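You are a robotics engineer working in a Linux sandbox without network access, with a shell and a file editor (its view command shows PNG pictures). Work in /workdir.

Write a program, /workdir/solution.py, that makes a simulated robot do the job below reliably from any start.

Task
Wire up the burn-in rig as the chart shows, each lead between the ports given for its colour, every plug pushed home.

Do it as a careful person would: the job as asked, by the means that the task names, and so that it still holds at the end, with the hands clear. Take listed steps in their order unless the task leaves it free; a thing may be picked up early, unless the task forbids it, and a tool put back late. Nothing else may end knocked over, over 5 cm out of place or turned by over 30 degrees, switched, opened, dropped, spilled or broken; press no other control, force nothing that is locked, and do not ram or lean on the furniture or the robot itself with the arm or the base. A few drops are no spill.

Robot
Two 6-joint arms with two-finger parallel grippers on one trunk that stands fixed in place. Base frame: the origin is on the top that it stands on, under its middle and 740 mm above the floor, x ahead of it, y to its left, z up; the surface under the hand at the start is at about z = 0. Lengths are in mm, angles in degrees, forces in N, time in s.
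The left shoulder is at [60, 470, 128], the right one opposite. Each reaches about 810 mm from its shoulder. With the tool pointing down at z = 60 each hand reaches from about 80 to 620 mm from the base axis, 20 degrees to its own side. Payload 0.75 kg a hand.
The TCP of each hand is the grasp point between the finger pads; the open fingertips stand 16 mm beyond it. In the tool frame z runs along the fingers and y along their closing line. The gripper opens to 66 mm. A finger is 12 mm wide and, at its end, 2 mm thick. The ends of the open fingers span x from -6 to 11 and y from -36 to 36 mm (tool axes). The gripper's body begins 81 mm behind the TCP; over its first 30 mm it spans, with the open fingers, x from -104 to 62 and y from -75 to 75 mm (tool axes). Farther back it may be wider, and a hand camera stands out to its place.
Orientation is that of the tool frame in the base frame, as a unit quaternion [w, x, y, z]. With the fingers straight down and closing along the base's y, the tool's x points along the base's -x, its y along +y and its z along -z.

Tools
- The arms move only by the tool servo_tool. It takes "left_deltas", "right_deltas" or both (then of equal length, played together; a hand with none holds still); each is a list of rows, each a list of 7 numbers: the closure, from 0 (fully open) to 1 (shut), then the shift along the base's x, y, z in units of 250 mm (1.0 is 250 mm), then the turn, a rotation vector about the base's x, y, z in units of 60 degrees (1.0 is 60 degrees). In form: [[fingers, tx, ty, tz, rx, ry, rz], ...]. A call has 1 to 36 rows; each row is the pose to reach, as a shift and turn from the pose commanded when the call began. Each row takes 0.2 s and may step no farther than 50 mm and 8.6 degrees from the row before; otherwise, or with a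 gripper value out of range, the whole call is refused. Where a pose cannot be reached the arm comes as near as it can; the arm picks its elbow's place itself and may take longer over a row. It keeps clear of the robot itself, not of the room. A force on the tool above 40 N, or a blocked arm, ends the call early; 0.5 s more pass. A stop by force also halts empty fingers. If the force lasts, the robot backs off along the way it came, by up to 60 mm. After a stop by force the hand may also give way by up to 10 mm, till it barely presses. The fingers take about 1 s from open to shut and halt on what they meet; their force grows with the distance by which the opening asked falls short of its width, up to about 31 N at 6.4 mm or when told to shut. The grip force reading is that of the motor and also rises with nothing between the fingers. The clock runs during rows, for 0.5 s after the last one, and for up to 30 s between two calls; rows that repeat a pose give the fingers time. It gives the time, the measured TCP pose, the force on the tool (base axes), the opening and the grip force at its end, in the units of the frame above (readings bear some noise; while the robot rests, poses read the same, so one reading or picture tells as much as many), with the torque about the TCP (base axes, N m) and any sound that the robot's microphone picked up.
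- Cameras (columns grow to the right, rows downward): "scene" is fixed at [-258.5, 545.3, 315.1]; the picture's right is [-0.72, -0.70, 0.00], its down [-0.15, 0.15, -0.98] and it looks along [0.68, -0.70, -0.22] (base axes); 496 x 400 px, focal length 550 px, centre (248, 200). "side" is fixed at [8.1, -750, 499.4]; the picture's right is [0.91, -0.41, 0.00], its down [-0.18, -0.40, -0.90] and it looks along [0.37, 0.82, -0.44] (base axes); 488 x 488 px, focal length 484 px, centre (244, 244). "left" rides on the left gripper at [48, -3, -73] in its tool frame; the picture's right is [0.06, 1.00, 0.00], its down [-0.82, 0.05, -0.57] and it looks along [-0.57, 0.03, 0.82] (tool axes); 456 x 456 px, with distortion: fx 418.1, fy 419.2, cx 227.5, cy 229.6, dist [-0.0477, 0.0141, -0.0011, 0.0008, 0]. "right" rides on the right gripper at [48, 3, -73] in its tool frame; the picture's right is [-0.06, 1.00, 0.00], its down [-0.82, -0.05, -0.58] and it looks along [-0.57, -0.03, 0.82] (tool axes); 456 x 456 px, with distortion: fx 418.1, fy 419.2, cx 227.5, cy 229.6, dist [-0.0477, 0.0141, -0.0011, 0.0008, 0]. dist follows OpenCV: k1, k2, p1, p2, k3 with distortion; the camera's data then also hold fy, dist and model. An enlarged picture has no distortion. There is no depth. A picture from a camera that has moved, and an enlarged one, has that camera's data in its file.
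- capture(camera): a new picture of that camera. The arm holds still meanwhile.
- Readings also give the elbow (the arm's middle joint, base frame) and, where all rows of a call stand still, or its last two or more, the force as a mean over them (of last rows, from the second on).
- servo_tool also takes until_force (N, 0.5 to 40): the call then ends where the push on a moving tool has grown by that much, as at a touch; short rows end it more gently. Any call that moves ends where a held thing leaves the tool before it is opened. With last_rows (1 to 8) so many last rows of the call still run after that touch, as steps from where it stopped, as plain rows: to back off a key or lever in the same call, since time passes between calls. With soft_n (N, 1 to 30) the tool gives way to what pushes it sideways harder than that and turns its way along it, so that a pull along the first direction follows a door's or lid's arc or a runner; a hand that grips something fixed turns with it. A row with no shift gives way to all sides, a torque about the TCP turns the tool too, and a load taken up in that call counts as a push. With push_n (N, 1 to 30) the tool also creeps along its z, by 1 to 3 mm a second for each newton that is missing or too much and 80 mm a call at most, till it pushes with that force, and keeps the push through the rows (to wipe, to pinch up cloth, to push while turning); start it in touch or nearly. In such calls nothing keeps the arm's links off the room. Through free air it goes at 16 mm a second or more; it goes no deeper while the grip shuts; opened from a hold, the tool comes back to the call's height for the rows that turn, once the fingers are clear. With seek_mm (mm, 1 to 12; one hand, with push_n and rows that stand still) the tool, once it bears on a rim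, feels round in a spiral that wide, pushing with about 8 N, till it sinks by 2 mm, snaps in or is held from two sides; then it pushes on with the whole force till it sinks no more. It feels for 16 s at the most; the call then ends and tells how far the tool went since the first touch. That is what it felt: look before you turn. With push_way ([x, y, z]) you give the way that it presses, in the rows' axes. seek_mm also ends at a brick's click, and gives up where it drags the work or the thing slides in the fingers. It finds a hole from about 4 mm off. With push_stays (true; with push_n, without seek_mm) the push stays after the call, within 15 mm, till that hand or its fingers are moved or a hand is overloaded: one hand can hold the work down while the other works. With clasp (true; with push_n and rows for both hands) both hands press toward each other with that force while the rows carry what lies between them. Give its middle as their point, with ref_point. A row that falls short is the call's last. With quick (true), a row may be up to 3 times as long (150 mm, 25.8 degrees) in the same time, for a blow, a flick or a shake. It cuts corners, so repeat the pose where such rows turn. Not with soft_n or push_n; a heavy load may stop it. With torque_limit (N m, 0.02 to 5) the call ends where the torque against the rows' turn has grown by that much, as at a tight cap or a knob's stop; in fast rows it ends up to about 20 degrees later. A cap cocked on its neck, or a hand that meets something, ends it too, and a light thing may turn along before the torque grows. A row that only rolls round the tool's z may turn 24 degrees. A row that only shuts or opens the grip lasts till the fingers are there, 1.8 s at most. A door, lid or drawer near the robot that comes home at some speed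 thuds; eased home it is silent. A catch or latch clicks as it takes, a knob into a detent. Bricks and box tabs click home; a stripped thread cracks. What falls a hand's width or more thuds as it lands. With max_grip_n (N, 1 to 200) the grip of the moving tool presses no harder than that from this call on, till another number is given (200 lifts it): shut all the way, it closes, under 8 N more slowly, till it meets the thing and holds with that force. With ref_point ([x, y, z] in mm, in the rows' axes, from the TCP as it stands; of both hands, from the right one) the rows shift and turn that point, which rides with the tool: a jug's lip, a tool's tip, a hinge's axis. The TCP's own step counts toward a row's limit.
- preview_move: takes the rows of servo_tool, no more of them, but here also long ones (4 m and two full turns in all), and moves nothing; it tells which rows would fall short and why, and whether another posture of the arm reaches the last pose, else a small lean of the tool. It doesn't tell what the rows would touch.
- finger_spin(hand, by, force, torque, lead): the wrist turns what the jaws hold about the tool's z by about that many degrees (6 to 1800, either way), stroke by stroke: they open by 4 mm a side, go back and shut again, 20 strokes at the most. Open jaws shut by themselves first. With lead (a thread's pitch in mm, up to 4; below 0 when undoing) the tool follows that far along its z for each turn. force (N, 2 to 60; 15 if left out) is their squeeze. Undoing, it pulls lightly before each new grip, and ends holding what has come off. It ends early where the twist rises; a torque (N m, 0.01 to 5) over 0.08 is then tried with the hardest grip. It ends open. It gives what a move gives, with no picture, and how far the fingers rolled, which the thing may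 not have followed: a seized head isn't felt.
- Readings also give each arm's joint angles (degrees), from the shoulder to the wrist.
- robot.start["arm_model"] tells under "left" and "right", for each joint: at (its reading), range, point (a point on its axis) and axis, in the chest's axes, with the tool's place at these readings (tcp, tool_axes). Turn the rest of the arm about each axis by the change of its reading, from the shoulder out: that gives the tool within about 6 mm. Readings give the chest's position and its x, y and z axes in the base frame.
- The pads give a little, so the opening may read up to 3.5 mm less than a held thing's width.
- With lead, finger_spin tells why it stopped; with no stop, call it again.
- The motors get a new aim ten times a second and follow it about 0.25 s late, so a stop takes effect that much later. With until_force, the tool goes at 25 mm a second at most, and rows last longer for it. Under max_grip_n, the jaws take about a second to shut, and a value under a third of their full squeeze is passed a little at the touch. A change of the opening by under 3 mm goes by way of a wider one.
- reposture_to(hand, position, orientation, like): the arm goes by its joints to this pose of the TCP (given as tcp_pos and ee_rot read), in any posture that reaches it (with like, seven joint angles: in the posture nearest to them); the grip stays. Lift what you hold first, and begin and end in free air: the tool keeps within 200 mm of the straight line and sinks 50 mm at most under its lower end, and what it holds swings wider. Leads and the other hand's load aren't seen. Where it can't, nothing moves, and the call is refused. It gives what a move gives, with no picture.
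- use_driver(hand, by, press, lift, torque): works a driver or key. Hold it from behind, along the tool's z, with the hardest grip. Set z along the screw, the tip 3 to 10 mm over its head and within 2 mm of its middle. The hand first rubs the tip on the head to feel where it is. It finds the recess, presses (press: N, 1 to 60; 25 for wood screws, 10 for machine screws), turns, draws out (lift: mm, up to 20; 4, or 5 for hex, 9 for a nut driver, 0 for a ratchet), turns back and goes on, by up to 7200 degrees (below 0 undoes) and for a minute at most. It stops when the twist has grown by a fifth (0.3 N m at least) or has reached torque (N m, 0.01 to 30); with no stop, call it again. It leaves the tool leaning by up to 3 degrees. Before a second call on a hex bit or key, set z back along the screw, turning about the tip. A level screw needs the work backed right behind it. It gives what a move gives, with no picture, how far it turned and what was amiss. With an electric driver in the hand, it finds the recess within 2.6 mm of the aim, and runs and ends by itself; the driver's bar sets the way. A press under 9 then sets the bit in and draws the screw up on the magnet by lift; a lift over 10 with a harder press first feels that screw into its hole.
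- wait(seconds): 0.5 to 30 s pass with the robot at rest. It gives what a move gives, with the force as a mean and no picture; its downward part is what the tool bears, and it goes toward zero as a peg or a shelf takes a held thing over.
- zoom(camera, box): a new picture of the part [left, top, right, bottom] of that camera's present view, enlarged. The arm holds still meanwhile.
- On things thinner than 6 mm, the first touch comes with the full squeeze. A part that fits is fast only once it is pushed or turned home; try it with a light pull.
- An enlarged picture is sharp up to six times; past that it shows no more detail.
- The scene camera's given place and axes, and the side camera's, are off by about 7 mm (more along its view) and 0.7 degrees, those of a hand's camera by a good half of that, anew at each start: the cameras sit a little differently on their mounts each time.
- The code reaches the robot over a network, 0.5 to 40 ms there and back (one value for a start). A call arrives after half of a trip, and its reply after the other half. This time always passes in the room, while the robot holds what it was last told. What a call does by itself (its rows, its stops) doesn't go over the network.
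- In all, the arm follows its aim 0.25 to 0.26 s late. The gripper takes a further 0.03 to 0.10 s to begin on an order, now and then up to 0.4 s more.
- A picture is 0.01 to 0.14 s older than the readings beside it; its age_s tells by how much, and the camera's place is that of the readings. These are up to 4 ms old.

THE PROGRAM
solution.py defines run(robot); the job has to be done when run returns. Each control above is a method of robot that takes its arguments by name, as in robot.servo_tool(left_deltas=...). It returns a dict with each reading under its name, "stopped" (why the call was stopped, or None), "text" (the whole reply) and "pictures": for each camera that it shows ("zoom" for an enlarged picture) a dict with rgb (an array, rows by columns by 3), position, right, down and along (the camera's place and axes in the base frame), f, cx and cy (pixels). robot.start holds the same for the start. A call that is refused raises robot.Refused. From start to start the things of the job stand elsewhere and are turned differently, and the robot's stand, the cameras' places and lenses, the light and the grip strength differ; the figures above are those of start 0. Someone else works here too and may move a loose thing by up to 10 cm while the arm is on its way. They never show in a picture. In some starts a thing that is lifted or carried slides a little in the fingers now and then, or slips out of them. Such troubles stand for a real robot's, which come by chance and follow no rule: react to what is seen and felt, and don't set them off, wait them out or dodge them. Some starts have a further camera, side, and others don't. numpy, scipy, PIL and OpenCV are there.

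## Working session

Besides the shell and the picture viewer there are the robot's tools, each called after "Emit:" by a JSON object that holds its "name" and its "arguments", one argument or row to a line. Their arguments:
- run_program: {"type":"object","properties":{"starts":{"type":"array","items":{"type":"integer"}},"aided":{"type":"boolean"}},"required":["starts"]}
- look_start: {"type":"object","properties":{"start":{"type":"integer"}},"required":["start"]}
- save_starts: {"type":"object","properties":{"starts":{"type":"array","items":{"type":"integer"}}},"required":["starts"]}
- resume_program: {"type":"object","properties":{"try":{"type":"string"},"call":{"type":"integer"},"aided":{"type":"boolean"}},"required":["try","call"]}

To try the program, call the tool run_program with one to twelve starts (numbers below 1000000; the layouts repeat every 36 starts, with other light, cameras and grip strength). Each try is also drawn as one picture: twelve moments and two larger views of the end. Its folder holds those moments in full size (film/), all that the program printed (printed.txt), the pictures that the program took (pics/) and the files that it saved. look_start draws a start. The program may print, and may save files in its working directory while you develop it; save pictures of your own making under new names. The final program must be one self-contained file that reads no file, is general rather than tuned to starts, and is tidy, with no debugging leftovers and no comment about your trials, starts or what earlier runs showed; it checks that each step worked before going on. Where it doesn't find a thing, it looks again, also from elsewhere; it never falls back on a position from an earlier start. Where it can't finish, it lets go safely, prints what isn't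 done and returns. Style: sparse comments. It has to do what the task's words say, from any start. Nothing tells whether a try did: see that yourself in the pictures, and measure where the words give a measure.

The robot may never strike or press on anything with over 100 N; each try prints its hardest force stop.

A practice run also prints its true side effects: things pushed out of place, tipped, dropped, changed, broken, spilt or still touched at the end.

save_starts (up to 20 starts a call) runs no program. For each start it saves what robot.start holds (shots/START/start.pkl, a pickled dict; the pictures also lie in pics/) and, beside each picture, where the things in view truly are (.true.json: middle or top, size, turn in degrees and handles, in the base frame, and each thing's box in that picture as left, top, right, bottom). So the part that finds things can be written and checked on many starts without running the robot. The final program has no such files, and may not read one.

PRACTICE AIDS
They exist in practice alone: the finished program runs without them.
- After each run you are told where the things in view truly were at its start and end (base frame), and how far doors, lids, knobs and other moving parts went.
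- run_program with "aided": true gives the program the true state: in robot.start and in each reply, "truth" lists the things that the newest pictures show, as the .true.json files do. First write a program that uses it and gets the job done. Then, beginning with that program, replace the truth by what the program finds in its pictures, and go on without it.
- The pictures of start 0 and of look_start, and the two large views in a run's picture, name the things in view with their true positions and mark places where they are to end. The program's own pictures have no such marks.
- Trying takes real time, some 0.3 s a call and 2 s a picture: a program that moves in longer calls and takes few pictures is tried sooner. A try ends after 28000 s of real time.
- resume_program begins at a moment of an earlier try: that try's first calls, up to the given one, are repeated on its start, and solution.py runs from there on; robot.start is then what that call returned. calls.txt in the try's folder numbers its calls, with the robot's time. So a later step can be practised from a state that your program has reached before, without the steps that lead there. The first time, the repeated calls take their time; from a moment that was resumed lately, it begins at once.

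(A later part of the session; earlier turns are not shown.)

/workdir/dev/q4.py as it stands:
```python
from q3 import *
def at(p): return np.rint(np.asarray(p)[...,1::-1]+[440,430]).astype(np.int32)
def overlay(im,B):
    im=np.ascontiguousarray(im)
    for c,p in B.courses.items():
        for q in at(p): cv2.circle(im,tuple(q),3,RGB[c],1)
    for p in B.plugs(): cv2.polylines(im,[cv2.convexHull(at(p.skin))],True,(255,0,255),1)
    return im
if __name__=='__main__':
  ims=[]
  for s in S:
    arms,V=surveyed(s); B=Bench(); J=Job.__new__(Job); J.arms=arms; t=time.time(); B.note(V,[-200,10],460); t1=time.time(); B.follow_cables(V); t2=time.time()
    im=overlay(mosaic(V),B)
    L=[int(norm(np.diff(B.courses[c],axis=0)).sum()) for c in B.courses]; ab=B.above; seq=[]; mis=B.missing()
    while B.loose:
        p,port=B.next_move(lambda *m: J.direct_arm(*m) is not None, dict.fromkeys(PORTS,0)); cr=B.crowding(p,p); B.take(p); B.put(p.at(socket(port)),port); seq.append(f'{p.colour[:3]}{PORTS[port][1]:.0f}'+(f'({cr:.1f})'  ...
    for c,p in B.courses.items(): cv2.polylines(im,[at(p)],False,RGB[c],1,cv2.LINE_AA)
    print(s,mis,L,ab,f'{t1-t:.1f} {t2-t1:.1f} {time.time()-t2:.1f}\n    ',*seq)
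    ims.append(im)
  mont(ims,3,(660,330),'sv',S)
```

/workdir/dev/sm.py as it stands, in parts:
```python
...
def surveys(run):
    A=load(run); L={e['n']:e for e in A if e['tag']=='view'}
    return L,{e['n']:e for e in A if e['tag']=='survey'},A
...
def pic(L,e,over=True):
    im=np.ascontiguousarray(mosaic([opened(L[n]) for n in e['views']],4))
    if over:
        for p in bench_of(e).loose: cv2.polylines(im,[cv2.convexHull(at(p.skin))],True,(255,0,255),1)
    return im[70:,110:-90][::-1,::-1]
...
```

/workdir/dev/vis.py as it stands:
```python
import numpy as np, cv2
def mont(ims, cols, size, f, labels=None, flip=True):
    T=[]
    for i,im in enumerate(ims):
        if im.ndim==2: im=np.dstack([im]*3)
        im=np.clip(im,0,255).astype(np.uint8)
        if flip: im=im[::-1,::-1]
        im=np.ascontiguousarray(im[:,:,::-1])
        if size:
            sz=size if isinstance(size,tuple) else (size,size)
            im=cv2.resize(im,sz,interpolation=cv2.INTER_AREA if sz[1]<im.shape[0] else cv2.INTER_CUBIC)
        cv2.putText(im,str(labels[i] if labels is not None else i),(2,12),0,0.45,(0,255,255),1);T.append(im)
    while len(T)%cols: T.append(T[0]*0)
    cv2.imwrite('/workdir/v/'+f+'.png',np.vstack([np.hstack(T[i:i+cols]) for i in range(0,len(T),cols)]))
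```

```bash
cd /workdir; grep -n "" runs/032_start295644/say.txt | grep -v "press\|chart\|  grip" | cut -c1-230 | tail -n 130
```

```text
127:[668s v124]   in hand [-1.2  0.  -0.5 -0.   1.3 -0. ]  
130:[676s v124]   text None ['heard: snap']
133:[678s v124]   aims 2 [4.6 5.3] 
134:[678s v124]   SEATED DOCK A IN 6
135:[706s v133] survey blac(-87,191,-10) blac(-92,127,-16) yela(-43,263,-25) yelc(-62,221,-25) blua(-138,-111,54) bluc(-119,-113,68)
136:[706s v133]   under blu<gre:0/2 blu<whi:2/2 whi<blu:2/2
137:[706s v133] PLAN yelc(-62,221,-25) DOCK B IN relay outlook 2.0 real 1113
138:[726s v136]   seen left yellow usb-c [-62.3, 220.6, 4.7] y-26 r-0 p-1 m0.89 f1.00
139:[730s v137]   pick tilt 25 yaw -26 low 0.8 gap 25.0 run 0 back 0 cost 0.0 harm 0.0
140:[732s v137]   down [-65.5 222.2  19. ] [ 1.5 -0.   0.4 -0.2  0.   0.3] [-2.   2.1  0.6]
143:[742s v137]   LAY yelc(-83,69,-29,m0.00)
144:[770s v146] survey blac(-88,192,-10) blac(-93,127,-16) yela(-40,256,18) yelc(-81,70,-31) blua(-138,-111,53) bluc(-120,-113,67)
145:[770s v146]   under bla<yel:0/2 red<yel:1/1 blu<gre:0/2 blu<whi:2/2 whi<blu:2/2
146:[770s v146] PLAN yela(-40,256,18) HUB 2  outlook 2.1 real 1205
147:[791s v149]   seen left yellow usb-a [-40.6, 255.2, 4.9] y18 r0 p1 m0.95 f1.00
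148:[795s v150]   pick tilt 25 yaw 18 low 0.8 gap 29.0 run 0 back 0 cost 0.0 harm 0.0
149:[799s v150]   down [-44.1 254.   19. ] [ 0.5 -0.9 -0.4  0.1  0.3 -0.1] [-2.7  2.6  0.7]
152:[807s v151]   in hand [ 1.8  0.1 -0.1  0.   1.3 -0.2]  
154:[817s v151]   text None ['heard: snap']
157:[819s v151]   aims 4 [5.7 4.9 6.6 5.6] 
158:[819s v151]   SEATED HUB 2 7
159:[822s v151] PLAN yelc(-94,60,-69,m0.00) DOCK B IN  outlook 2.1 real 1272
160:[836s v154]   seen right yellow usb-c [-74.1, 61.4, 4.6] y-12 r0 p-1 m0.87 f1.00
161:[843s v155]   pick tilt 25 yaw -12 low 0.8 gap 25.0 run 0 back 0 cost 0.0 harm 0.0
162:[846s v155]   down [-77.6  62.2  19. ] [ 0.1 -0.6 -0.4 -0.3  0.  -0.1] [-2.3 -4.2  0. ]
165:[853s v156]   in hand [ 1.1 -0.  -0.  -0.   0.6  0.2]  
167:[859s v156]   text None ['heard: snap']
170:[860s v156]   aims 1 [3.9] 
171:[860s v156]   SEATED DOCK B IN 8
172:[888s v165] survey blac(-87,191,-10) blac(-92,127,-16) blua(-139,-111,54) bluc(-120,-113,67)
173:[888s v165]   under blu<gre:0/2 blu<whi:2/2 whi<blu:2/2
174:[888s v165] PLAN blac(-87,191,-10) SUPPLY OUT  outlook 2.0 real 1373
175:[905s v168]   seen left black dc [-88.1, 191.5, 5.1] y-10 r-12 p-2 m0.92 f1.00
176:[909s v169]   pick tilt 25 yaw -10 low 0.8 gap 24.0 run 0 back 0 cost 0.0 harm 0.0
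177:[913s v169]   down [-91.7 192.2  19. ] [ 0.3  0.2  0.  -0.   0.1  0.3] [-2.9  3.2  0.5]
180:[920s v170]   in hand [ 1.4 -0.   0.6  0.  -0.4  0. ]  
183:[938s v170]   text None ['heard: snap']
186:[940s v170]   aims 8 [4.  3.6 3.  2.7 2.9 5.  3.7 3.4] 
187:[940s v170]   SEATED SUPPLY OUT 9
188:[943s v170] PLAN blac(-99,116,-44,m0.00) HUB DC  outlook 2.2 real 1455
189:[951s v173]   seen left black dc [-92.1, 126.7, 5.3] y-16 r8 p-0 m0.84 f0.92
190:[956s v174]   pick tilt 25 yaw -16 low 0.8 gap 24.0 run -26 back 28.0 cost 1.3 harm 0.0
191:[960s v174]   down [-120.6  134.9   19. ] [ 0.6  1.5 -0.2  0.2  0.1  0.1] [-4.   4.2  3.4]
194:[969s v175]   in hand [ 4.1  0.1  0.5  0.   1.5 -0. ]  !! slid
197:[976s v175]   text None ['heard: snap']
200:[977s v175]   aims 1 [3.8] 
201:[977s v175]   SEATED HUB DC 10
202:[1004s v184] survey blua(-138,-111,54) bluc(-120,-113,67)
203:[1004s v184]   under blu<gre:0/2 blu<whi:2/2 whi<blu:2/2
204:[1004s v184] PLAN blua(-138,-111,54) HUB 3  outlook 0.6 real 1553
205:[1016s v187]   seen right blue usb-a [-138.7, -111.2, 4.8] y54 r2 p0 m0.93 f1.00
206:[1020s v188]   pick tilt 25 yaw 54 low 0.8 gap 24.0 run 0 back 33.0 cost 1.8 harm 0.2
207:[1023s v188]   down [-145.8 -116.8   19. ] [0.2 0.6 0.3 0.1 0.2 0.2] [-2.2 -2.1  0.8]
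210:[1033s v189]   in hand [ 1.5  0.   0.5 -0.2 -0.   0.4]  
211:[1047s v189]   aims 9 [4.7 5.5 3.3 5.2 4.7 4.  4.7 4.4 3.6] !! push failed
212:[1048s v190]   in hand [ 0.3  0.  -0.1 -0.  -0.3  0.1]  
213:[1066s v190]   aims 9 [5.2 4.1 3.8 6.3 5.6 2.9 4.1 4.9 5.1] !! push failed
214:[1068s v191]   in hand [ 0.2 -0.  -0.  -0.  -0.4 -0. ]  
217:[1082s v191]   text None ['heard: snap']
220:[1084s v191]   aims 6 [5.7 6.4 5.5 6.2 5.9 2.1] 
221:[1084s v191]   SEATED HUB 3 11
222:[1087s v191] PLAN bluc(-112,-155,-47,m0.00) LOGGER USB  outlook 2.5 real 1731
223:[1109s v197]   seen right blue usb-c [-90.4, -88.1, 6.7] y90 r86 p0 m0.78 f1.00
224:[1114s v198] !! unseen in confirm
225:[1139s v207] survey bluc(-90,-89,84,EDGE)
226:[1139s v207]   under red<blu:-1/1 yel<blu:-1/1 blu<gre:1/1 gre<blu:0/2 whi<blu:0/2
227:[1139s v207] PLAN bluc(-90,-89,84,EDGE) LOGGER USB  outlook 0.8 real 1803
228:[1153s v210]   seen right blue usb-c [-90.1, -88.9, 8.2] y86 r75 p-1 m0.88 f0.88
229:[1157s v211]   pick tilt 3 yaw 86 low 2.0 gap 21.0 run 0 back 0 cost 0.0 harm 0.0
230:[1161s v211]   down [-89.9 -86.3  18.5] [ 0.6 -0.4 -0.5  0.1  0.1 -0.1] [ 0.2 -0.5  1.7]
233:[1168s v211] !! Trying again: the fingers closed to 8.8 mm on the blue plug
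234:[1196s v220] survey bluc(-91,-90,86,EDGE)
235:[1196s v220]   under red<blu:-1/1 yel<blu:-1/1 blu<gre:1/1 gre<blu:0/2 whi<blu:0/2
236:[1196s v220] PLAN bluc(-91,-90,86,EDGE) LOGGER USB  outlook 0.7 real 1893
237:[1210s v223]   seen right blue usb-c [-91.4, -89.8, 8.4] y86 r70 p-3 m0.93 f0.91
238:[1213s v224]   pick tilt 3 yaw 86 low 2.2 gap 21.0 run 0 back 0 cost 0.0 harm 0.0
239:[1217s v224]   down [-91.2 -87.2  18.6] [ 0.2 -0.1  0.2  0.1 -0.   0.1] [0.  0.  1.5]
242:[1228s v224]   LAY bluc(-133,-105,-13,m0.00)
243:[1256s v233] survey bluc(-119,-97,-5,EDGE)
244:[1256s v233]   under red<blu:-1/1 yel<blu:-1/1 gre<blu:-1/1
245:[1256s v233] PLAN bluc(-119,-97,-5,EDGE) LOGGER USB  outlook 0.3 real 1999
246:[1274s v236]   seen right blue usb-c [-119.0, -97.2, 13.5] y-4 r113 p-33 m0.99 f1.00
247:[1277s v237]   pick tilt 3 yaw -4 low 7.3 gap 21.0 run 0 back 0 cost 0.0 harm 0.0
248:[1280s v237]   down [-116.4  -97.4   23.8] [-0.1 -0.9 -0.7 -0.2 -0.1 -0.5] [-0.1  0.4  0.8]
251:[1290s v237]   LAY bluc(-121,-99,-46,m0.00)
252:[1333s v249] survey !! missing ['blue']
253:[1333s v249]   under
254:[1333s v249] check 1
255:[1342s v251]   !! port LOGGER USB EMPTY
256:[1342s v251] checked False
257:[1394s v266] survey !! missing ['blue']
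258:[1394s v266]   under
259:[1394s v266] check 1
260:[1405s v268]   !! port LOGGER USB EMPTY
261:[1405s v268] checked False
262:[1446s v280] survey !! missing ['blue']
263:[1446s v280]   under
264:[1446s v280] check 1
265:[1458s v282]   !! port LOGGER USB EMPTY
266:[1458s v282] checked False
267:[1497s v294] survey !! missing ['blue']
268:[1497s v294]   under
269:[1497s v294] check 1
270:[1507s v296]   !! port LOGGER USB EMPTY
271:[1507s v296] checked False
272:[1562s v311] survey !! missing ['blue']
273:[1562s v311]   under
274:[1562s v311] check 1
275:[1572s v313]   !! port LOGGER USB EMPTY
276:[1572s v313] checked False
277:[1613s v325] survey !! missing ['blue']
278:[1613s v325]   under
279:[1613s v325] check 1
280:[1625s v327]   !! port LOGGER USB EMPTY
281:[1625s v327] checked False
282:[1664s v339] survey !! missing ['blue']
283:[1664s v339]   under
284:[1664s v339] check 1
285:[1673s v341]   !! port LOGGER USB EMPTY
286:[1673s v341] checked False
287:[1728s v356] survey !! missing ['blue']
288:[1728s v356]   under
289:[1728s v356] check 1
290:[1737s v358]   !! port LOGGER USB EMPTY
291:[1737s v358] checked False
292:[1778s v370] survey !! missing ['blue']
293:[1778s v370]   under
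294:[1778s v370] JOB False
295:[1785s v370] !! Not done: no plug in LOGGER USB
296:[1785s v370] END real 2616
```

View /workdir/runs/032_start295644/film.png

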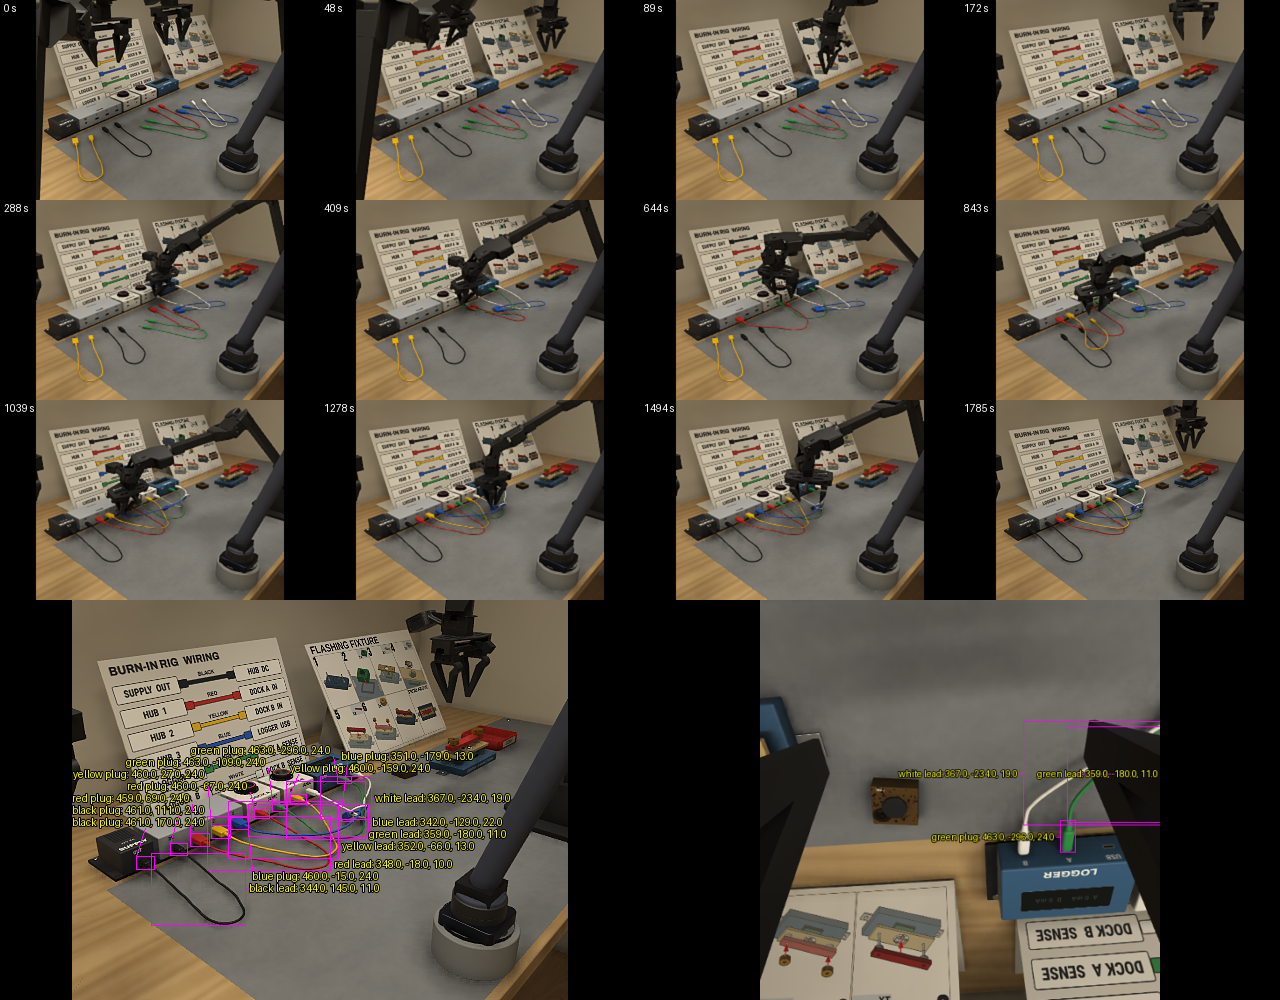

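```bash
cd /workdir; grep -n "" runs/032_start295644/say.txt | grep -v "press\|chart\|  grip\|text None" | cut -c1-260 | head -n 90; cat dev/sm.py; cat dev/ld.py
```

```text
1:[36s v11] begin [-467.4   83.2   -0.4]
12:[74s v21] CHART ok
13:[99s v30] survey blac(-53,160,-8) blac(-60,115,-8) reda(-67,-47,-2) redc(-67,-92,-7) yela(-42,263,-25) yelc(-61,220,-26) blua(-152,-107,15) bluc(-142,-150,13) grek(-140,63,24) grek(-123,21,20) whik(-160,-239,-34) whik(-137,-198,-32)
14:[99s v30]   under red<gre:0/2 blu<whi:2/2 whi<blu:2/2
15:[99s v30] PLAN blac(-60,115,-8) HUB DC park outlook 7.6 real 142
16:[131s v33]   seen left black dc [-60.0, 114.7, 5.5] y-8 r-10 p1 m0.83 f1.00
17:[137s v34]   pick tilt 25 yaw -8 low 0.8 gap 24.0 run 0 back 0 cost 0.0 harm 0.0
18:[141s v34]   down [-63.6 115.3  19. ] [ 1.7 -0.2  0.3  0.  -0.2 -0.1] [-1.4  3.2  0.1]
21:[149s v34]   LAY blac(-96,126,-16,m0.00)
22:[176s v43] survey blac(-93,126,-10) blac(-54,160,-9) reda(-66,-47,-2) redc(-67,-92,-7) yela(-42,263,-25) yelc(-61,221,-25) blua(-152,-107,15) bluc(-142,-150,13) grek(-122,21,20) grek(-140,63,24) whik(-160,-239,-34) whik(-137,-199,-32)
23:[176s v43]   under red<gre:0/2 blu<whi:2/2 whi<blu:2/2
24:[176s v43] PLAN whik(-160,-239,-34) LOGGER B  outlook 6.0 real 244
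25:[200s v46]   seen right white jack [-160.0, -239.4, 4.6] y-34 r-4 p0 m0.95 f0.91
26:[207s v47]   pick tilt 25 yaw -34 low 0.8 gap 23.0 run 0 back 0 cost 0.0 harm 0.0
27:[211s v47]   down [-163.1 -237.4   19. ] [-0.6 -1.4 -0.2  0.3 -0.  -0.2] [0.  0.8 1.8]
31:[222s v48]   in hand [ 0.9 -0.1  1.4  0.  -2.   0.2]  
37:[230s v48]   aims 1 [3.5] 
38:[230s v48]   SEATED LOGGER B 1
39:[233s v48] PLAN whik(-150,-161,70,m0.00) DOCK B SENSE  outlook 8.7 real 327
40:[258s v54]   seen right white jack [-95.1, -195.5, 5.1] y-23 r-1 p0 m0.96 f0.95
41:[262s v55]   pick tilt 25 yaw -23 low 0.8 gap 23.0 run 0 back 0 cost 0.0 harm 0.0
42:[265s v55]   down [ -98.4 -194.    19. ] [ 0.4 -0.  -0.1  0.1  0.2 -0.2] [0.1 0.  1.3]
45:[273s v56]   in hand [ 0.3 -0.   0.1  0.   0.2  0.1]  
48:[280s v56]   aims 2 [3.6 3.2] !! push failed
49:[281s v57]   in hand [-0.1 -0.   0.5 -0.  -1.6 -0.2]  
55:[291s v57]   aims 2 [3.2 3.9] 
56:[291s v57]   SEATED DOCK B SENSE 2
57:[318s v66] survey blac(-93,126,-10) blac(-54,161,-9) reda(-67,-47,-2) redc(-68,-93,-7) yela(-42,263,-25) yelc(-61,221,-26) blua(-148,-107,66) bluc(-125,-112,77) grek(-122,21,20) grek(-140,62,24)
58:[318s v66]   under red<gre:0/2 blu<whi:2/2 whi<blu:2/2
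59:[318s v66] PLAN grek(-122,21,20) LOGGER A  outlook 1.9 real 470
60:[340s v69]   seen right green jack [-122.6, 20.5, 4.8] y20 r4 p1 m0.99 f1.00
61:[345s v70]   pick tilt 25 yaw 20 low 0.8 gap 23.0 run 0 back 0 cost 0.0 harm 0.0
62:[350s v70]   down [-126.    19.3   19. ] [ 0.1 -0.5 -0.3 -0.1  0.  -0.2] [-1.8 -3.   1. ]
65:[359s v71]   in hand [ 1.1  0.  -0.2 -0.   1.7  0.1]  
70:[366s v71]   aims 1 [3.] 
71:[366s v71]   SEATED LOGGER A 3
72:[369s v71] PLAN grek(-153,75,67,m0.00) DOCK A SENSE  outlook 2.0 real 579
73:[389s v77]   seen right green jack [-174.3, 11.2, 4.7] y66 r0 p1 m0.98 f1.00
74:[394s v78]   pick tilt 25 yaw 66 low 0.8 gap 23.0 run 0 back 0 cost 0.0 harm 0.0
75:[398s v78]   down [-175.8    7.8   19. ] [-0.6 -0.5  0.2  0.2  0.  -0. ] [-2.6 -1.5  0.5]
78:[406s v79]   in hand [ 0.9 -0.  -0.3  0.   1.6  0. ]  
84:[418s v79]   aims 3 [3.4 3.2 2.3] 
85:[418s v79]   SEATED DOCK A SENSE 4
86:[445s v88] survey blac(-92,126,-10) blac(-54,161,-8) reda(-56,-52,19) redc(-49,-71,6) yela(-43,263,-25) yelc(-62,221,-26) blua(-140,-110,55) bluc(-121,-113,67)
87:[445s v88]   under red<gre:0/2 blu<gre:0/2 blu<whi:2/2 whi<blu:2/2
88:[445s v88] PLAN blac(-54,161,-8) SUPPLY OUT park outlook 3.9 real 721
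89:[464s v91]   seen left black dc [-54.4, 160.5, 5.1] y-8 r10 p-2 m0.92 f1.00
90:[470s v92]   pick tilt 25 yaw -8 low 0.8 gap 24.0 run 0 back 0 cost 0.0 harm 0.0
91:[473s v92]   down [-57.9 161.   19. ] [ 0.1 -0.7  0.3 -0.1 -0.2 -0.1] [-3.   3.   0.7]
94:[480s v92]   LAY blac(-89,190,-9,m0.00)
95:[508s v101] survey blac(-87,192,-10) blac(-92,126,-16) reda(-56,-52,19) redc(-49,-71,6) yela(-43,263,-25) yelc(-62,221,-25) blua(-139,-111,55) bluc(-121,-114,67)
96:[508s v101]   under red<gre:0/2 blu<gre:0/2 blu<whi:2/2 whi<blu:2/2
97:[508s v101] PLAN reda(-56,-52,19) HUB 1  outlook 2.3 real 808
98:[524s v104]   seen right red usb-a [-54.8, -51.8, 4.9] y19 r2 p0 m0.91 f0.98
99:[530s v105]   pick tilt 3 yaw 19 low 2.6 gap 25.5 run 0 back 0 cost 1.8 harm 0.9
100:[533s v105]   !! blocked [-52.9 -49.3  19. ] [-0.4  0.5  5.6  0.4 -0.3 -0.2] [-2.7 -1.3  7.2]
101:[537s v105]   !! blocked [-52.9 -49.3  19. ] [ 0.1 -0.2  6.   0.4 -0.3 -0. ] [-1.9 -0.9  6.2]
102:[541s v105]   !! blocked [-52.9 -49.3  19. ] [ 1.1  2.2  5.8  0.3 -0.5 -0.1] [-0.8  2.  14.4]
105:[551s v105]   LAY reda(-99,88,31,m0.00)
106:[579s v114] survey blac(-87,191,-10) blac(-93,126,-16) reda(-101,74,72) redc(-25,-64,13) yela(-43,263,-25) yelc(-62,221,-25) blua(-138,-111,54) bluc(-120,-114,67)
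107:[579s v114]   under red<gre:0/2 blu<gre:1/1 blu<whi:2/2 gre<red:-1/1 whi<blu:2/2
108:[579s v114] PLAN reda(-101,74,72) HUB 1  outlook 2.0 real 926
109:[598s v117]   seen left red usb-a [-100.8, 74.3, 6.3] y72 r1 p-2 m0.93 f1.00
110:[604s v118]   pick tilt 3 yaw 72 low 1.6 gap 29.0 run 0 back 0 cost 0.3 harm 0.0
111:[613s v118]   down [-100.1   76.8   18. ] [ 0.4 -0.6  2.3 -0.3 -0.2 -0.1] [ 0.5 -2.2  0.8]
114:[622s v119]   in hand [ 0.4  0.  -1.1 -0.  -0.1 -0. ]  
119:[630s v119]   aims 2 [7.2 6.1] 
120:[630s v119]   SEATED HUB 1 5
121:[634s v119] PLAN redc(-27,-80,-25,m0.00) DOCK A IN  outlook 2.0 real 1006
122:[648s v122]   seen right red usb-c [-15.8, -63.7, 5.4] y-10 r3 p0 m0.99 f1.00
123:[654s v123]   pick tilt 25 yaw -10 low 1.2 gap 25.0 run 0 back 23.5 cost 0.3 harm 0.0
124:[660s v123]   down [-19.4 -63.1  19.4] [ 0.4  0.3 -0.1  0.1 -0.2  0.2] [-3.  -2.4  0.5]
127:[668s v124]   in hand [-1.2  0.  -0.5 -0.   1.3 -0. ]  
133:[678s v124]   aims 2 [4.6 5.3] 
134:[678s v124]   SEATED DOCK A IN 6
135:[706s v133] survey blac(-87,191,-10) blac(-92,127,-16) yela(-43,263,-25) yelc(-62,221,-25) blua(-138,-111,54) bluc(-119,-113,68)
136:[706s v133]   under blu<gre:0/2 blu<whi:2/2 whi<blu:2/2
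137:[706s v133] PLAN yelc(-62,221,-25) DOCK B IN relay outlook 2.0 real 1113
138:[726s v136]   seen left yellow usb-c [-62.3, 220.6, 4.7] y-26 r-0 p-1 m0.89 f1.00
139:[730s v137]   pick tilt 25 yaw -26 low 0.8 gap 25.0 run 0 back 0 cost 0.0 harm 0.0
140:[732s v137]   down [-65.5 222.2  19. ] [ 1.5 -0.   0.4 -0.2  0.   0.3] [-2.   2.1  0.6]
143:[742s v137]   LAY yelc(-83,69,-29,m0.00)
144:[770s v146] survey blac(-88,192,-10) blac(-93,127,-16) yela(-40,256,18) yelc(-81,70,-31) blua(-138,-111,53) bluc(-120,-113,67)
145:[770s v146]   under bla<yel:0/2 red<yel:1/1 blu<gre:0/2 blu<whi:2/2 whi<blu:2/2
146:[770s v146] PLAN yela(-40,256,18) HUB 2  outlook 2.1 real 1205
147:[791s v149]   seen left yellow usb-a [-40.6, 255.2, 4.9] y18 r0 p1 m0.95 f1.00
148:[795s v150]   pick tilt 25 yaw 18 low 0.8 gap 29.0 run 0 back 0 cost 0.0 harm 0.0
149:[799s v150]   down [-44.1 254.   19. ] [ 0.5 -0.9 -0.4  0.1  0.3 -0.1] [-2.7  2.6  0.7]
152:[807s v151]   in hand [ 1.8  0.1 -0.1  0.   1.3 -0.2]  
157:[819s v151]   aims 4 [5.7 4.9 6.6 5.6] 
"""sm.py RUN [n...]: mosaics of the surveys"""
from q4 import *
def surveys(run):
    A=load(run); L={e['n']:e for e in A if e['tag']=='view'}
    return L,{e['n']:e for e in A if e['tag']=='survey'},A
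def bench_of(e):
    B=Bench(); B.loose=[Plug(*p) for p in e['loose']]; B.seated={k:seated_in(k) for k in e['seated']}; B.courses=dict(e['courses']); B.under=e.get('under',B.under); return B
def pic(L,e,over=True):
    im=np.ascontiguousarray(mosaic([opened(L[n]) for n in e['views']],4))
    if over:
        for p in bench_of(e).loose: cv2.polylines(im,[cv2.convexHull(at(p.skin))],True,(255,0,255),1)
    return im[70:,110:-90][::-1,::-1]
if __name__=='__main__':
    ims=[];lab=[]
    for a in sys.argv[1:]:
        run,*ns=a.split(':'); L,S_,_=surveys(run)
        for n in (map(int,ns[0].split(',')) if ns else S_):
            ims.append(pic(L,S_[n])); lab.append(f'{run[9:]} v{n}')
    mont(ims,3,(630,342),'sv',lab)
import pickle, sys, numpy as np
sys.path.insert(0,'/workdir/dev')
from core import *
from vis import mont
np.set_printoptions(linewidth=200, suppress=True, precision=2)
def load(run):
    L=[]
    with open(f'/workdir/runs/{run}/log.pkl','rb') as f:
        while True:
            try: L.append(pickle.load(f))
            except EOFError: break
    return L
def asview(e):
    v=View.__new__(View); v.__dict__.update(e); v.rgb=e['rgb'].astype(np.float32)
    v.grey=cv2.GaussianBlur(v.rgb[..., :2].mean(2), (0, 0), 0.6); v.fingers=v.hidden=np.zeros(v.grey.shape,bool)
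    return v
RGB=dict(black=(0,0,0),red=(255,0,0),yellow=(255,220,0),blue=(0,60,255),green=(0,200,0),white=(255,255,255))
def painted(v):
    im=np.full(v.rgb.shape,128.)
    for c,p in v.paints.items(): im+=p[...,None]*(np.array(RGB[c])-128)
    im[v.hidden]=(90,60,90)
    return im
def opened(e):
    v=asview(e);v.hide_fingers(e.get('gap',66));return v
```

```bash
cd /workdir; grep -h "TW variant" runs/032_*/say.txt | sed 's/^\[[^]]*\] //' | sort -k3,3 -s | cut -c1-110
```

```text
TW variant 0 DOCK A IN 0.4 red usb-c [-12.6, 16.4, 24.3] y-0 r1 p-0 m0.93 f1.00
TW variant 0 DOCK B IN 0.4 yellow usb-c [-12.6, -75.5, 24.0] y-0 r2 p1 m0.95 f1.00
TW variant 0 LOGGER USB 0.7 blue usb-c [-12.3, -171.1, 24.2] y-0 r1 p3 m0.90 f1.00
TW variant 0 DOCK A IN 0.5 red usb-c [-12.5, 16.4, 24.3] y-0 r-0 p-1 m0.94 f1.00
TW variant 0 DOCK B IN 0.4 yellow usb-c [-12.6, -76.1, 24.0] y-0 r1 p1 m0.95 f1.00
TW variant 0 LOGGER USB 0.9 blue usb-c [-12.0, -171.1, 24.1] y0 r0 p3 m0.88 f1.00
TW variant 0 DOCK A IN 0.6 red usb-c [-12.4, 16.5, 24.2] y0 r1 p-0 m0.97 f1.00
TW variant 0 DOCK B IN 0.3 yellow usb-c [-12.7, -76.1, 24.3] y-0 r0 p-0 m0.92 f1.00
TW variant 0 LOGGER USB 0.7 blue usb-c [-12.3, -170.8, 24.2] y0 r1 p0 m0.82 f1.00
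TW variant 0 DOCK A IN 0.5 red usb-c [-12.5, 16.3, 23.9] y0 r1 p0 m0.97 f1.00
TW variant 0 DOCK B IN 0.4 yellow usb-c [-12.6, -75.7, 24.0] y-0 r2 p0 m0.94 f1.00
TW variant 0 LOGGER USB 0.8 blue usb-c [-12.2, -171.1, 24.2] y0 r2 p2 m0.88 f1.00
TW variant 0 DOCK A IN 0.3 red usb-c [-12.7, 16.2, 23.9] y-0 r1 p2 m0.98 f1.00
TW variant 0 DOCK B IN 0.2 yellow usb-c [-12.8, -75.9, 23.9] y-0 r1 p2 m0.97 f1.00
TW variant 0 LOGGER USB 0.6 blue usb-c [-12.4, -171.6, 24.1] y-0 r2 p4 m0.94 f1.00
TW variant 1 DOCK A IN 0.3 red usb-c [-12.7, 16.3, 24.1] y-0 r2 p1 m0.97 f1.00
TW variant 1 DOCK B IN 0.5 yellow usb-c [-12.5, -76.3, 24.2] y-0 r2 p-1 m0.93 f1.00
TW variant 1 LOGGER USB 1.0 blue usb-c [-12.0, -170.8, 24.2] y-1 r2 p2 m0.90 f1.00
TW variant 1 DOCK A IN -0.0 red usb-c [-13.0, 16.4, 24.0] y0 r2 p2 m0.98 f1.00
TW variant 1 DOCK B IN 0.3 yellow usb-c [-12.7, -75.9, 24.2] y-0 r1 p-0 m0.95 f1.00
TW variant 1 LOGGER USB 0.9 blue usb-c [-12.1, -171.4, 24.2] y0 r1 p2 m0.86 f1.00
TW variant 1 DOCK A IN 0.5 red usb-c [-12.5, 16.5, 24.2] y0 r0 p-0 m0.97 f1.00
TW variant 1 DOCK B IN 0.4 yellow usb-c [-12.6, -75.6, 24.3] y-0 r1 p-0 m0.91 f1.00
TW variant 1 LOGGER USB 0.6 blue usb-c [-12.3, -171.2, 24.2] y0 r1 p2 m0.88 f1.00
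TW variant 1 DOCK A IN 0.6 red usb-c [-12.4, 16.1, 24.1] y0 r2 p0 m0.96 f1.00
TW variant 1 DOCK B IN 0.5 yellow usb-c [-12.5, -76.0, 24.1] y-0 r1 p-0 m0.95 f1.00
TW variant 1 LOGGER USB 0.8 blue usb-c [-12.2, -171.1, 24.2] y0 r1 p1 m0.88 f1.00
TW variant 1 DOCK A IN 0.6 red usb-c [-12.4, 15.9, 23.9] y-0 r2 p1 m0.98 f1.00
TW variant 1 DOCK B IN 0.6 yellow usb-c [-12.4, -76.3, 24.0] y-0 r0 p0 m0.96 f1.00
TW variant 1 LOGGER USB 0.7 blue usb-c [-12.3, -171.3, 24.2] y0 r1 p1 m0.91 f1.00
TW variant 2 DOCK A IN 0.5 red usb-c [-12.5, 16.2, 24.2] y-0 r1 p-1 m0.97 f1.00
TW variant 2 DOCK B IN 0.3 yellow usb-c [-12.7, -76.3, 24.2] y-0 r1 p-1 m0.95 f1.00
TW variant 2 LOGGER USB 0.7 blue usb-c [-12.2, -170.7, 24.2] y-0 r1 p2 m0.88 f1.00
TW variant 2 DOCK A IN 0.4 red usb-c [-12.6, 16.1, 24.3] y-0 r1 p-0 m0.97 f1.00
TW variant 2 DOCK B IN 0.4 yellow usb-c [-12.6, -76.2, 24.3] y-0 r0 p-2 m0.87 f1.00
TW variant 2 LOGGER USB 0.7 blue usb-c [-12.3, -171.1, 24.2] y-1 r1 p-0 m0.79 f1.00
TW variant 2 DOCK A IN 0.2 red usb-c [-12.8, 16.3, 24.3] y0 r1 p0 m0.95 f1.00
TW variant 2 DOCK B IN 0.3 yellow usb-c [-12.7, -76.3, 24.3] y-0 r1 p1 m0.95 f1.00
TW variant 2 LOGGER USB 0.8 blue usb-c [-12.2, -171.2, 24.2] y0 r1 p2 m0.80 f1.00
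TW variant 2 DOCK A IN 0.5 red usb-c [-12.5, 16.3, 24.1] y0 r2 p-0 m0.97 f1.00
TW variant 2 DOCK B IN 0.7 yellow usb-c [-12.3, -76.0, 24.1] y-0 r1 p-2 m0.93 f1.00
TW variant 2 LOGGER USB 0.8 blue usb-c [-12.2, -170.9, 24.2] y0 r2 p1 m0.91 f1.00
TW variant 2 DOCK A IN 0.7 red usb-c [-12.3, 15.8, 24.3] y-0 r0 p-1 m0.97 f1.00
TW variant 2 DOCK B IN 0.5 yellow usb-c [-12.5, -76.3, 24.2] y-1 r1 p-0 m0.97 f1.00
TW variant 2 LOGGER USB 0.7 blue usb-c [-12.3, -171.2, 24.2] y-0 r2 p-0 m0.82 f1.00
```

```bash
cd /workdir; grep -h "TW twisted" runs/032_*/say.txt | sed 's/^\[[^]]*\] //' | cut -c1-110 | head -20; grep -A70 "JOB" runs/032_start464868/say.txt | cut -c1-160; grep -h "heard" runs/032_*/say.txt | sed 's/^\[[^]]*\] //' | sort | uniq -c
```

```text
TW twisted DOCK A IN -0.6 red usb-c [-13.5, 17.6, 24.1] y-6 r2 p-0 m0.97 f1.00
TW twisted DOCK A IN -0.9 red usb-c [-13.8, 17.7, 24.2] y-6 r2 p-0 m0.97 f1.00
TW twisted DOCK A IN -0.7 red usb-c [-13.6, 17.9, 24.1] y-7 r2 p0 m0.98 f1.00
TW twisted DOCK B IN -0.7 yellow usb-c [-13.5, -73.4, 24.2] y-10 r3 p1 m0.95 f1.00
TW twisted DOCK B IN -0.5 yellow usb-c [-13.4, -78.0, 23.9] y8 r1 p2 m0.94 f1.00
TW twisted DOCK B IN -0.5 yellow usb-c [-13.3, -72.8, 24.1] y-11 r5 p-0 m0.95 f1.00
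TW twisted LOGGER USB -0.2 blue usb-c [-13.2, -171.1, 24.2] y0 r1 p2 m0.91 f1.00
TW twisted LOGGER USB -0.3 blue usb-c [-13.3, -171.1, 24.1] y1 r1 p3 m0.92 f1.00
TW twisted LOGGER USB -0.5 blue usb-c [-13.5, -171.3, 24.2] y1 r1 p3 m0.91 f1.00
TW twisted DOCK A IN -1.0 red usb-c [-13.7, 19.2, 24.3] y-12 r-2 p1 m0.96 f1.00
TW twisted DOCK A IN -0.6 red usb-c [-13.5, 14.1, 24.3] y8 r1 p1 m0.97 f1.00
TW twisted DOCK A IN -0.7 red usb-c [-13.5, 18.8, 24.2] y-11 r1 p-1 m0.97 f1.00
TW twisted DOCK B IN -0.7 yellow usb-c [-13.4, -73.2, 24.1] y-11 r-1 p3 m0.94 f1.00
TW twisted DOCK B IN -0.9 yellow usb-c [-13.6, -73.5, 24.2] y-11 r-1 p1 m0.94 f1.00
TW twisted DOCK B IN -0.4 yellow usb-c [-13.4, -77.5, 24.1] y5 r1 p1 m0.95 f1.00
TW twisted LOGGER USB -0.7 blue usb-c [-13.6, -173.2, 24.1] y8 r-0 p-0 m0.83 f1.00
TW twisted LOGGER USB -0.2 blue usb-c [-13.1, -173.1, 24.1] y8 r0 p2 m0.86 f1.00
TW twisted LOGGER USB -0.4 blue usb-c [-13.1, -168.7, 24.2] y-11 r1 p3 m0.89 f1.00
TW twisted DOCK A IN -0.6 red usb-c [-13.5, 18.3, 24.2] y-9 r-2 p1 m0.96 f1.00
TW twisted DOCK A IN -0.8 red usb-c [-13.7, 18.2, 24.3] y-8 r2 p-1 m0.96 f1.00
[985s v190] JOB True
[991s v192] TW start DOCK A IN 0.2 red usb-c [-12.8, 15.5, 24.2] y1 r1 p1 m0.97 f1.00
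[995s v192]   pick tilt 25 yaw 1 low 20.0 gap 25.0 run 0 back 23.5 cost 0.3 harm 0.0
[999s v192]   down [-16.4  15.4  38.2] [ 0.6  1.1  1.5  0.   0.1 -0. ] [-2.1 -3.  -0.3]
[1000s v192]   grip 2.2 12.0 23.9 low 21.5
[1000s v192]    gripped [ 1.4  0.  -0.   0.1 -0.1 -0.1]
[1002s v192]   press 5.0 None [-12.7  -3.6   0.8]
[1002s v192]    off [-0.9 -0.3  0.2  0.3  0.6  0.5]
[1003s v192]   press 9.0 None [-13.8   1.1   5.8]
[1003s v192]    off [-0.7 -0.2  0.1  0.4  0.7 -0.1]
[1004s v192]   press 12.0 None [-21.9  -4.6   0.7]
[1004s v192]    off [-0.7 -0.3  0.1  0.4  0.9 -0.4]
[1005s v192]    eased [-0.7  0.3  0.1  0.2  0.9 -0.5] [-3.5  0.2  7.1]
[1013s v194] TW twisted DOCK A IN -1.0 red usb-c [-13.7, 19.2, 24.3] y-12 r-2 p1 m0.96 f1.00
[1017s v194]   pick tilt 25 yaw -12 low 20.1 gap 21.5 run 0 back 23.5 cost 1.0 harm 0.3
[1024s v194]   down [-17.6  18.2  38.2] [-0.2 -0.5 -1.1 -0.2  0.1 -0. ] [-1.7 -1.9  0.4]
[1025s v194]   grip 2.2 12.0 25.2 low 19.0
[1025s v194]    gripped [ 0.7  1.8  0.1  0.3 -0.   0.4]
[1026s v194]   press 5.0 None [-12.4  -4.   10.8]
[1026s v194]    off [ 0.3  0.4 -0.4 -0.4  0.2 -0.7]
[1028s v194]   press 9.0 None [-16.9  -3.6  11.2]
[1028s v194]    off [ 0.4  0.1 -0.4 -0.2  0.5 -0.6]
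[1029s v194]   press 12.0 None [-21.1  -0.5   9.7]
[1029s v194]    off [ 0.5 -0.  -0.3  0.   0.7 -0.4]
[1030s v194]    eased [ 0.4  0.3  0.   0.   0.5 -0.4] [-0.6  0.9  1.6]
[1038s v196] TW variant 0 DOCK A IN 0.5 red usb-c [-12.5, 16.4, 24.3] y-0 r-0 p-1 m0.94 f1.00
[1041s v196]   pick tilt 25 yaw -0 low 20.1 gap 25.0 run 0 back 23.5 cost 0.3 harm 0.0
[1048s v196]   down [-16.1  16.4  38.3] [-1.  -0.8 -0.7 -0.  -0.  -0. ] [-2.8 -2.9 -0.1]
[1049s v196]   grip 2.2 12.0 22.1 low 19.8
[1049s v196]    gripped [ 0.9  0.7  0.4  0.1 -0.1 -0.1]
[1050s v196]   press 5.0 None [-13.3  -3.3   9.8]
[1050s v196]    off [-0.6  0.3 -0.6 -0.3  0.4 -1. ]
[1052s v196]   press 9.0 None [-17.3  -3.1   6.9]
[1052s v196]    off [-0.5 -0.2 -0.6  0.2  0.8 -0.7]
[1053s v196]   press 12.0 None [-19.    0.1   5.4]
[1053s v196]    off [-0.5 -0.3 -0.4  0.3  0.9 -0.7]
[1054s v196]    eased [-0.8  0.2 -0.2  0.4  0.8 -1. ] [1.8 2.9 0.5]
[1062s v198] TW twisted DOCK A IN -0.6 red usb-c [-13.5, 14.1, 24.3] y8 r1 p1 m0.97 f1.00
[1066s v198]   pick tilt 25 yaw 8 low 20.1 gap 25.0 run 0 back 23.5 cost 0.3 harm 0.0
[1073s v198]   down [-17.1  13.6  38.2] [-0.9  0.2  0.8 -0.  -0.  -0.1] [-3.2 -3.3 -0.1]
[1074s v198]   grip 2.2 12.0 24.8 low 20.8
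[1074s v198]    gripped [ 1.1  0.1 -0.   0.4  0.  -0. ]
[1075s v198]    moved [-0.6  0.6  0.3 -0.1 -0.1  0.3] [-1.9 -2.1  1.1]
[1076s v198]   press 5.0 None [-9.4 -2.1 -0.5]
[1076s v198]    off [-0.4  0.5  0.3  0.1  0.2 -0.1]
[1078s v198]   press 9.0 None [-16.4  -2.2   3. ]
[1078s v198]    off [ 0.6  0.   0.2  0.3  0.4 -0.4]
[1079s v198]   press 12.0 None [-17.6   1.4   6.6]
[1079s v198]    off [ 0.8 -0.1  0.1  0.4  0.5 -0.3]
[1080s v198]    eased [ 0.7  0.3  0.4  0.4  0.5 -0.5] [-1.1 -0.5 -0.5]
[1088s v200] TW variant 2 DOCK A IN 0.4 red usb-c [-12.6, 16.1, 24.3] y-0 r1 p-0 m0.97 f1.00
[1092s v200]   pick tilt 25 yaw -0 low 20.1 gap 25.0 run 0 back 23.5 cost 0.3 harm 0.0
[1096s v200]   down [-16.3  16.2  38.3] [ 0.2  0.5  1.3  0.2 -0.1 -0.1] [-2.  -3.2  0.9]
[1097s v200]   grip 2.2 12.0 22.3 low 21.2
[1097s v200]    gripped [ 0.4 -0.1 -0.3  0.   0.   0. ]
[1098s v200]   press 5.0 None [-9.8 -1.7 -0.5]
[1098s v200]    off [-0.8  0.   0.1  0.2  0.6  0.1]
[1100s v200]   press 9.0 None [-17.7  -2.5   3.9]
[1100s v200]    off [-0.6  0.   0.1  0.1  1.  -0.3]
[1101s v200]   press 12.0 None [-18.3   1.3   5.9]
[1101s v200]    off [-0.6  0.   0.1  0.1  1.1 -0.6]
[1102s v200]    eased [-0.7  0.2  0.6  0.1  1.3 -0.3] [-2.2 -4.2 -6.1]
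[1110s v202] TW twisted DOCK A IN -0.7 red usb-c [-13.5, 18.8, 24.2] y-11 r1 p-1 m0.97 f1.00
[1113s v202]   pick tilt 25 yaw -11 low 20.0 gap 21.5 run 0 back 23.5 cost 0.8 harm 0.0
[1117s v202]   down [-17.4  17.8  38.2] [-0.2  0.6  1.5  0.  -0.  -0. ] [-2.8 -4.9  1.8]
[1118s v202]   grip 2.2 12.0 21.8 low 21.7
[1118s v202]    gripped [ 0.2  1.3  0.2  0.3 -0.   0.2]
[1119s v202]   press 5.0 None [-11.2  -1.3  10.2]
[1119s v202]    off [ 0.6  0.4 -0.9 -0.6  0.8 -0.8]
[1120s v202]   press 9.0 None [-14.7  -0.1  10.1]
[1120s v202]    off [ 0.7 -0.  -0.9 -0.3  0.8 -0.5]
     71   text None ['heard: snap']
```

```bash
cd /workdir/dev; cat > w1.py <<'EOF'
from sm import *
L,S_,A=surveys('032_start295644')
ims=[pic(L,S_[n]) for n in (30,66,184,207,233,249)]
mont(ims,2,(900,490),'sv',['30','66','184','207','233','249'])
ns=[234,235,236,237,247,248,249,250,251,264,265,266]
mont([L[n]['rgb'] for n in ns],4,456,'sv2',[str(n) for n in ns])
EOF
python3 w1.py
```

```text
(no output)
```

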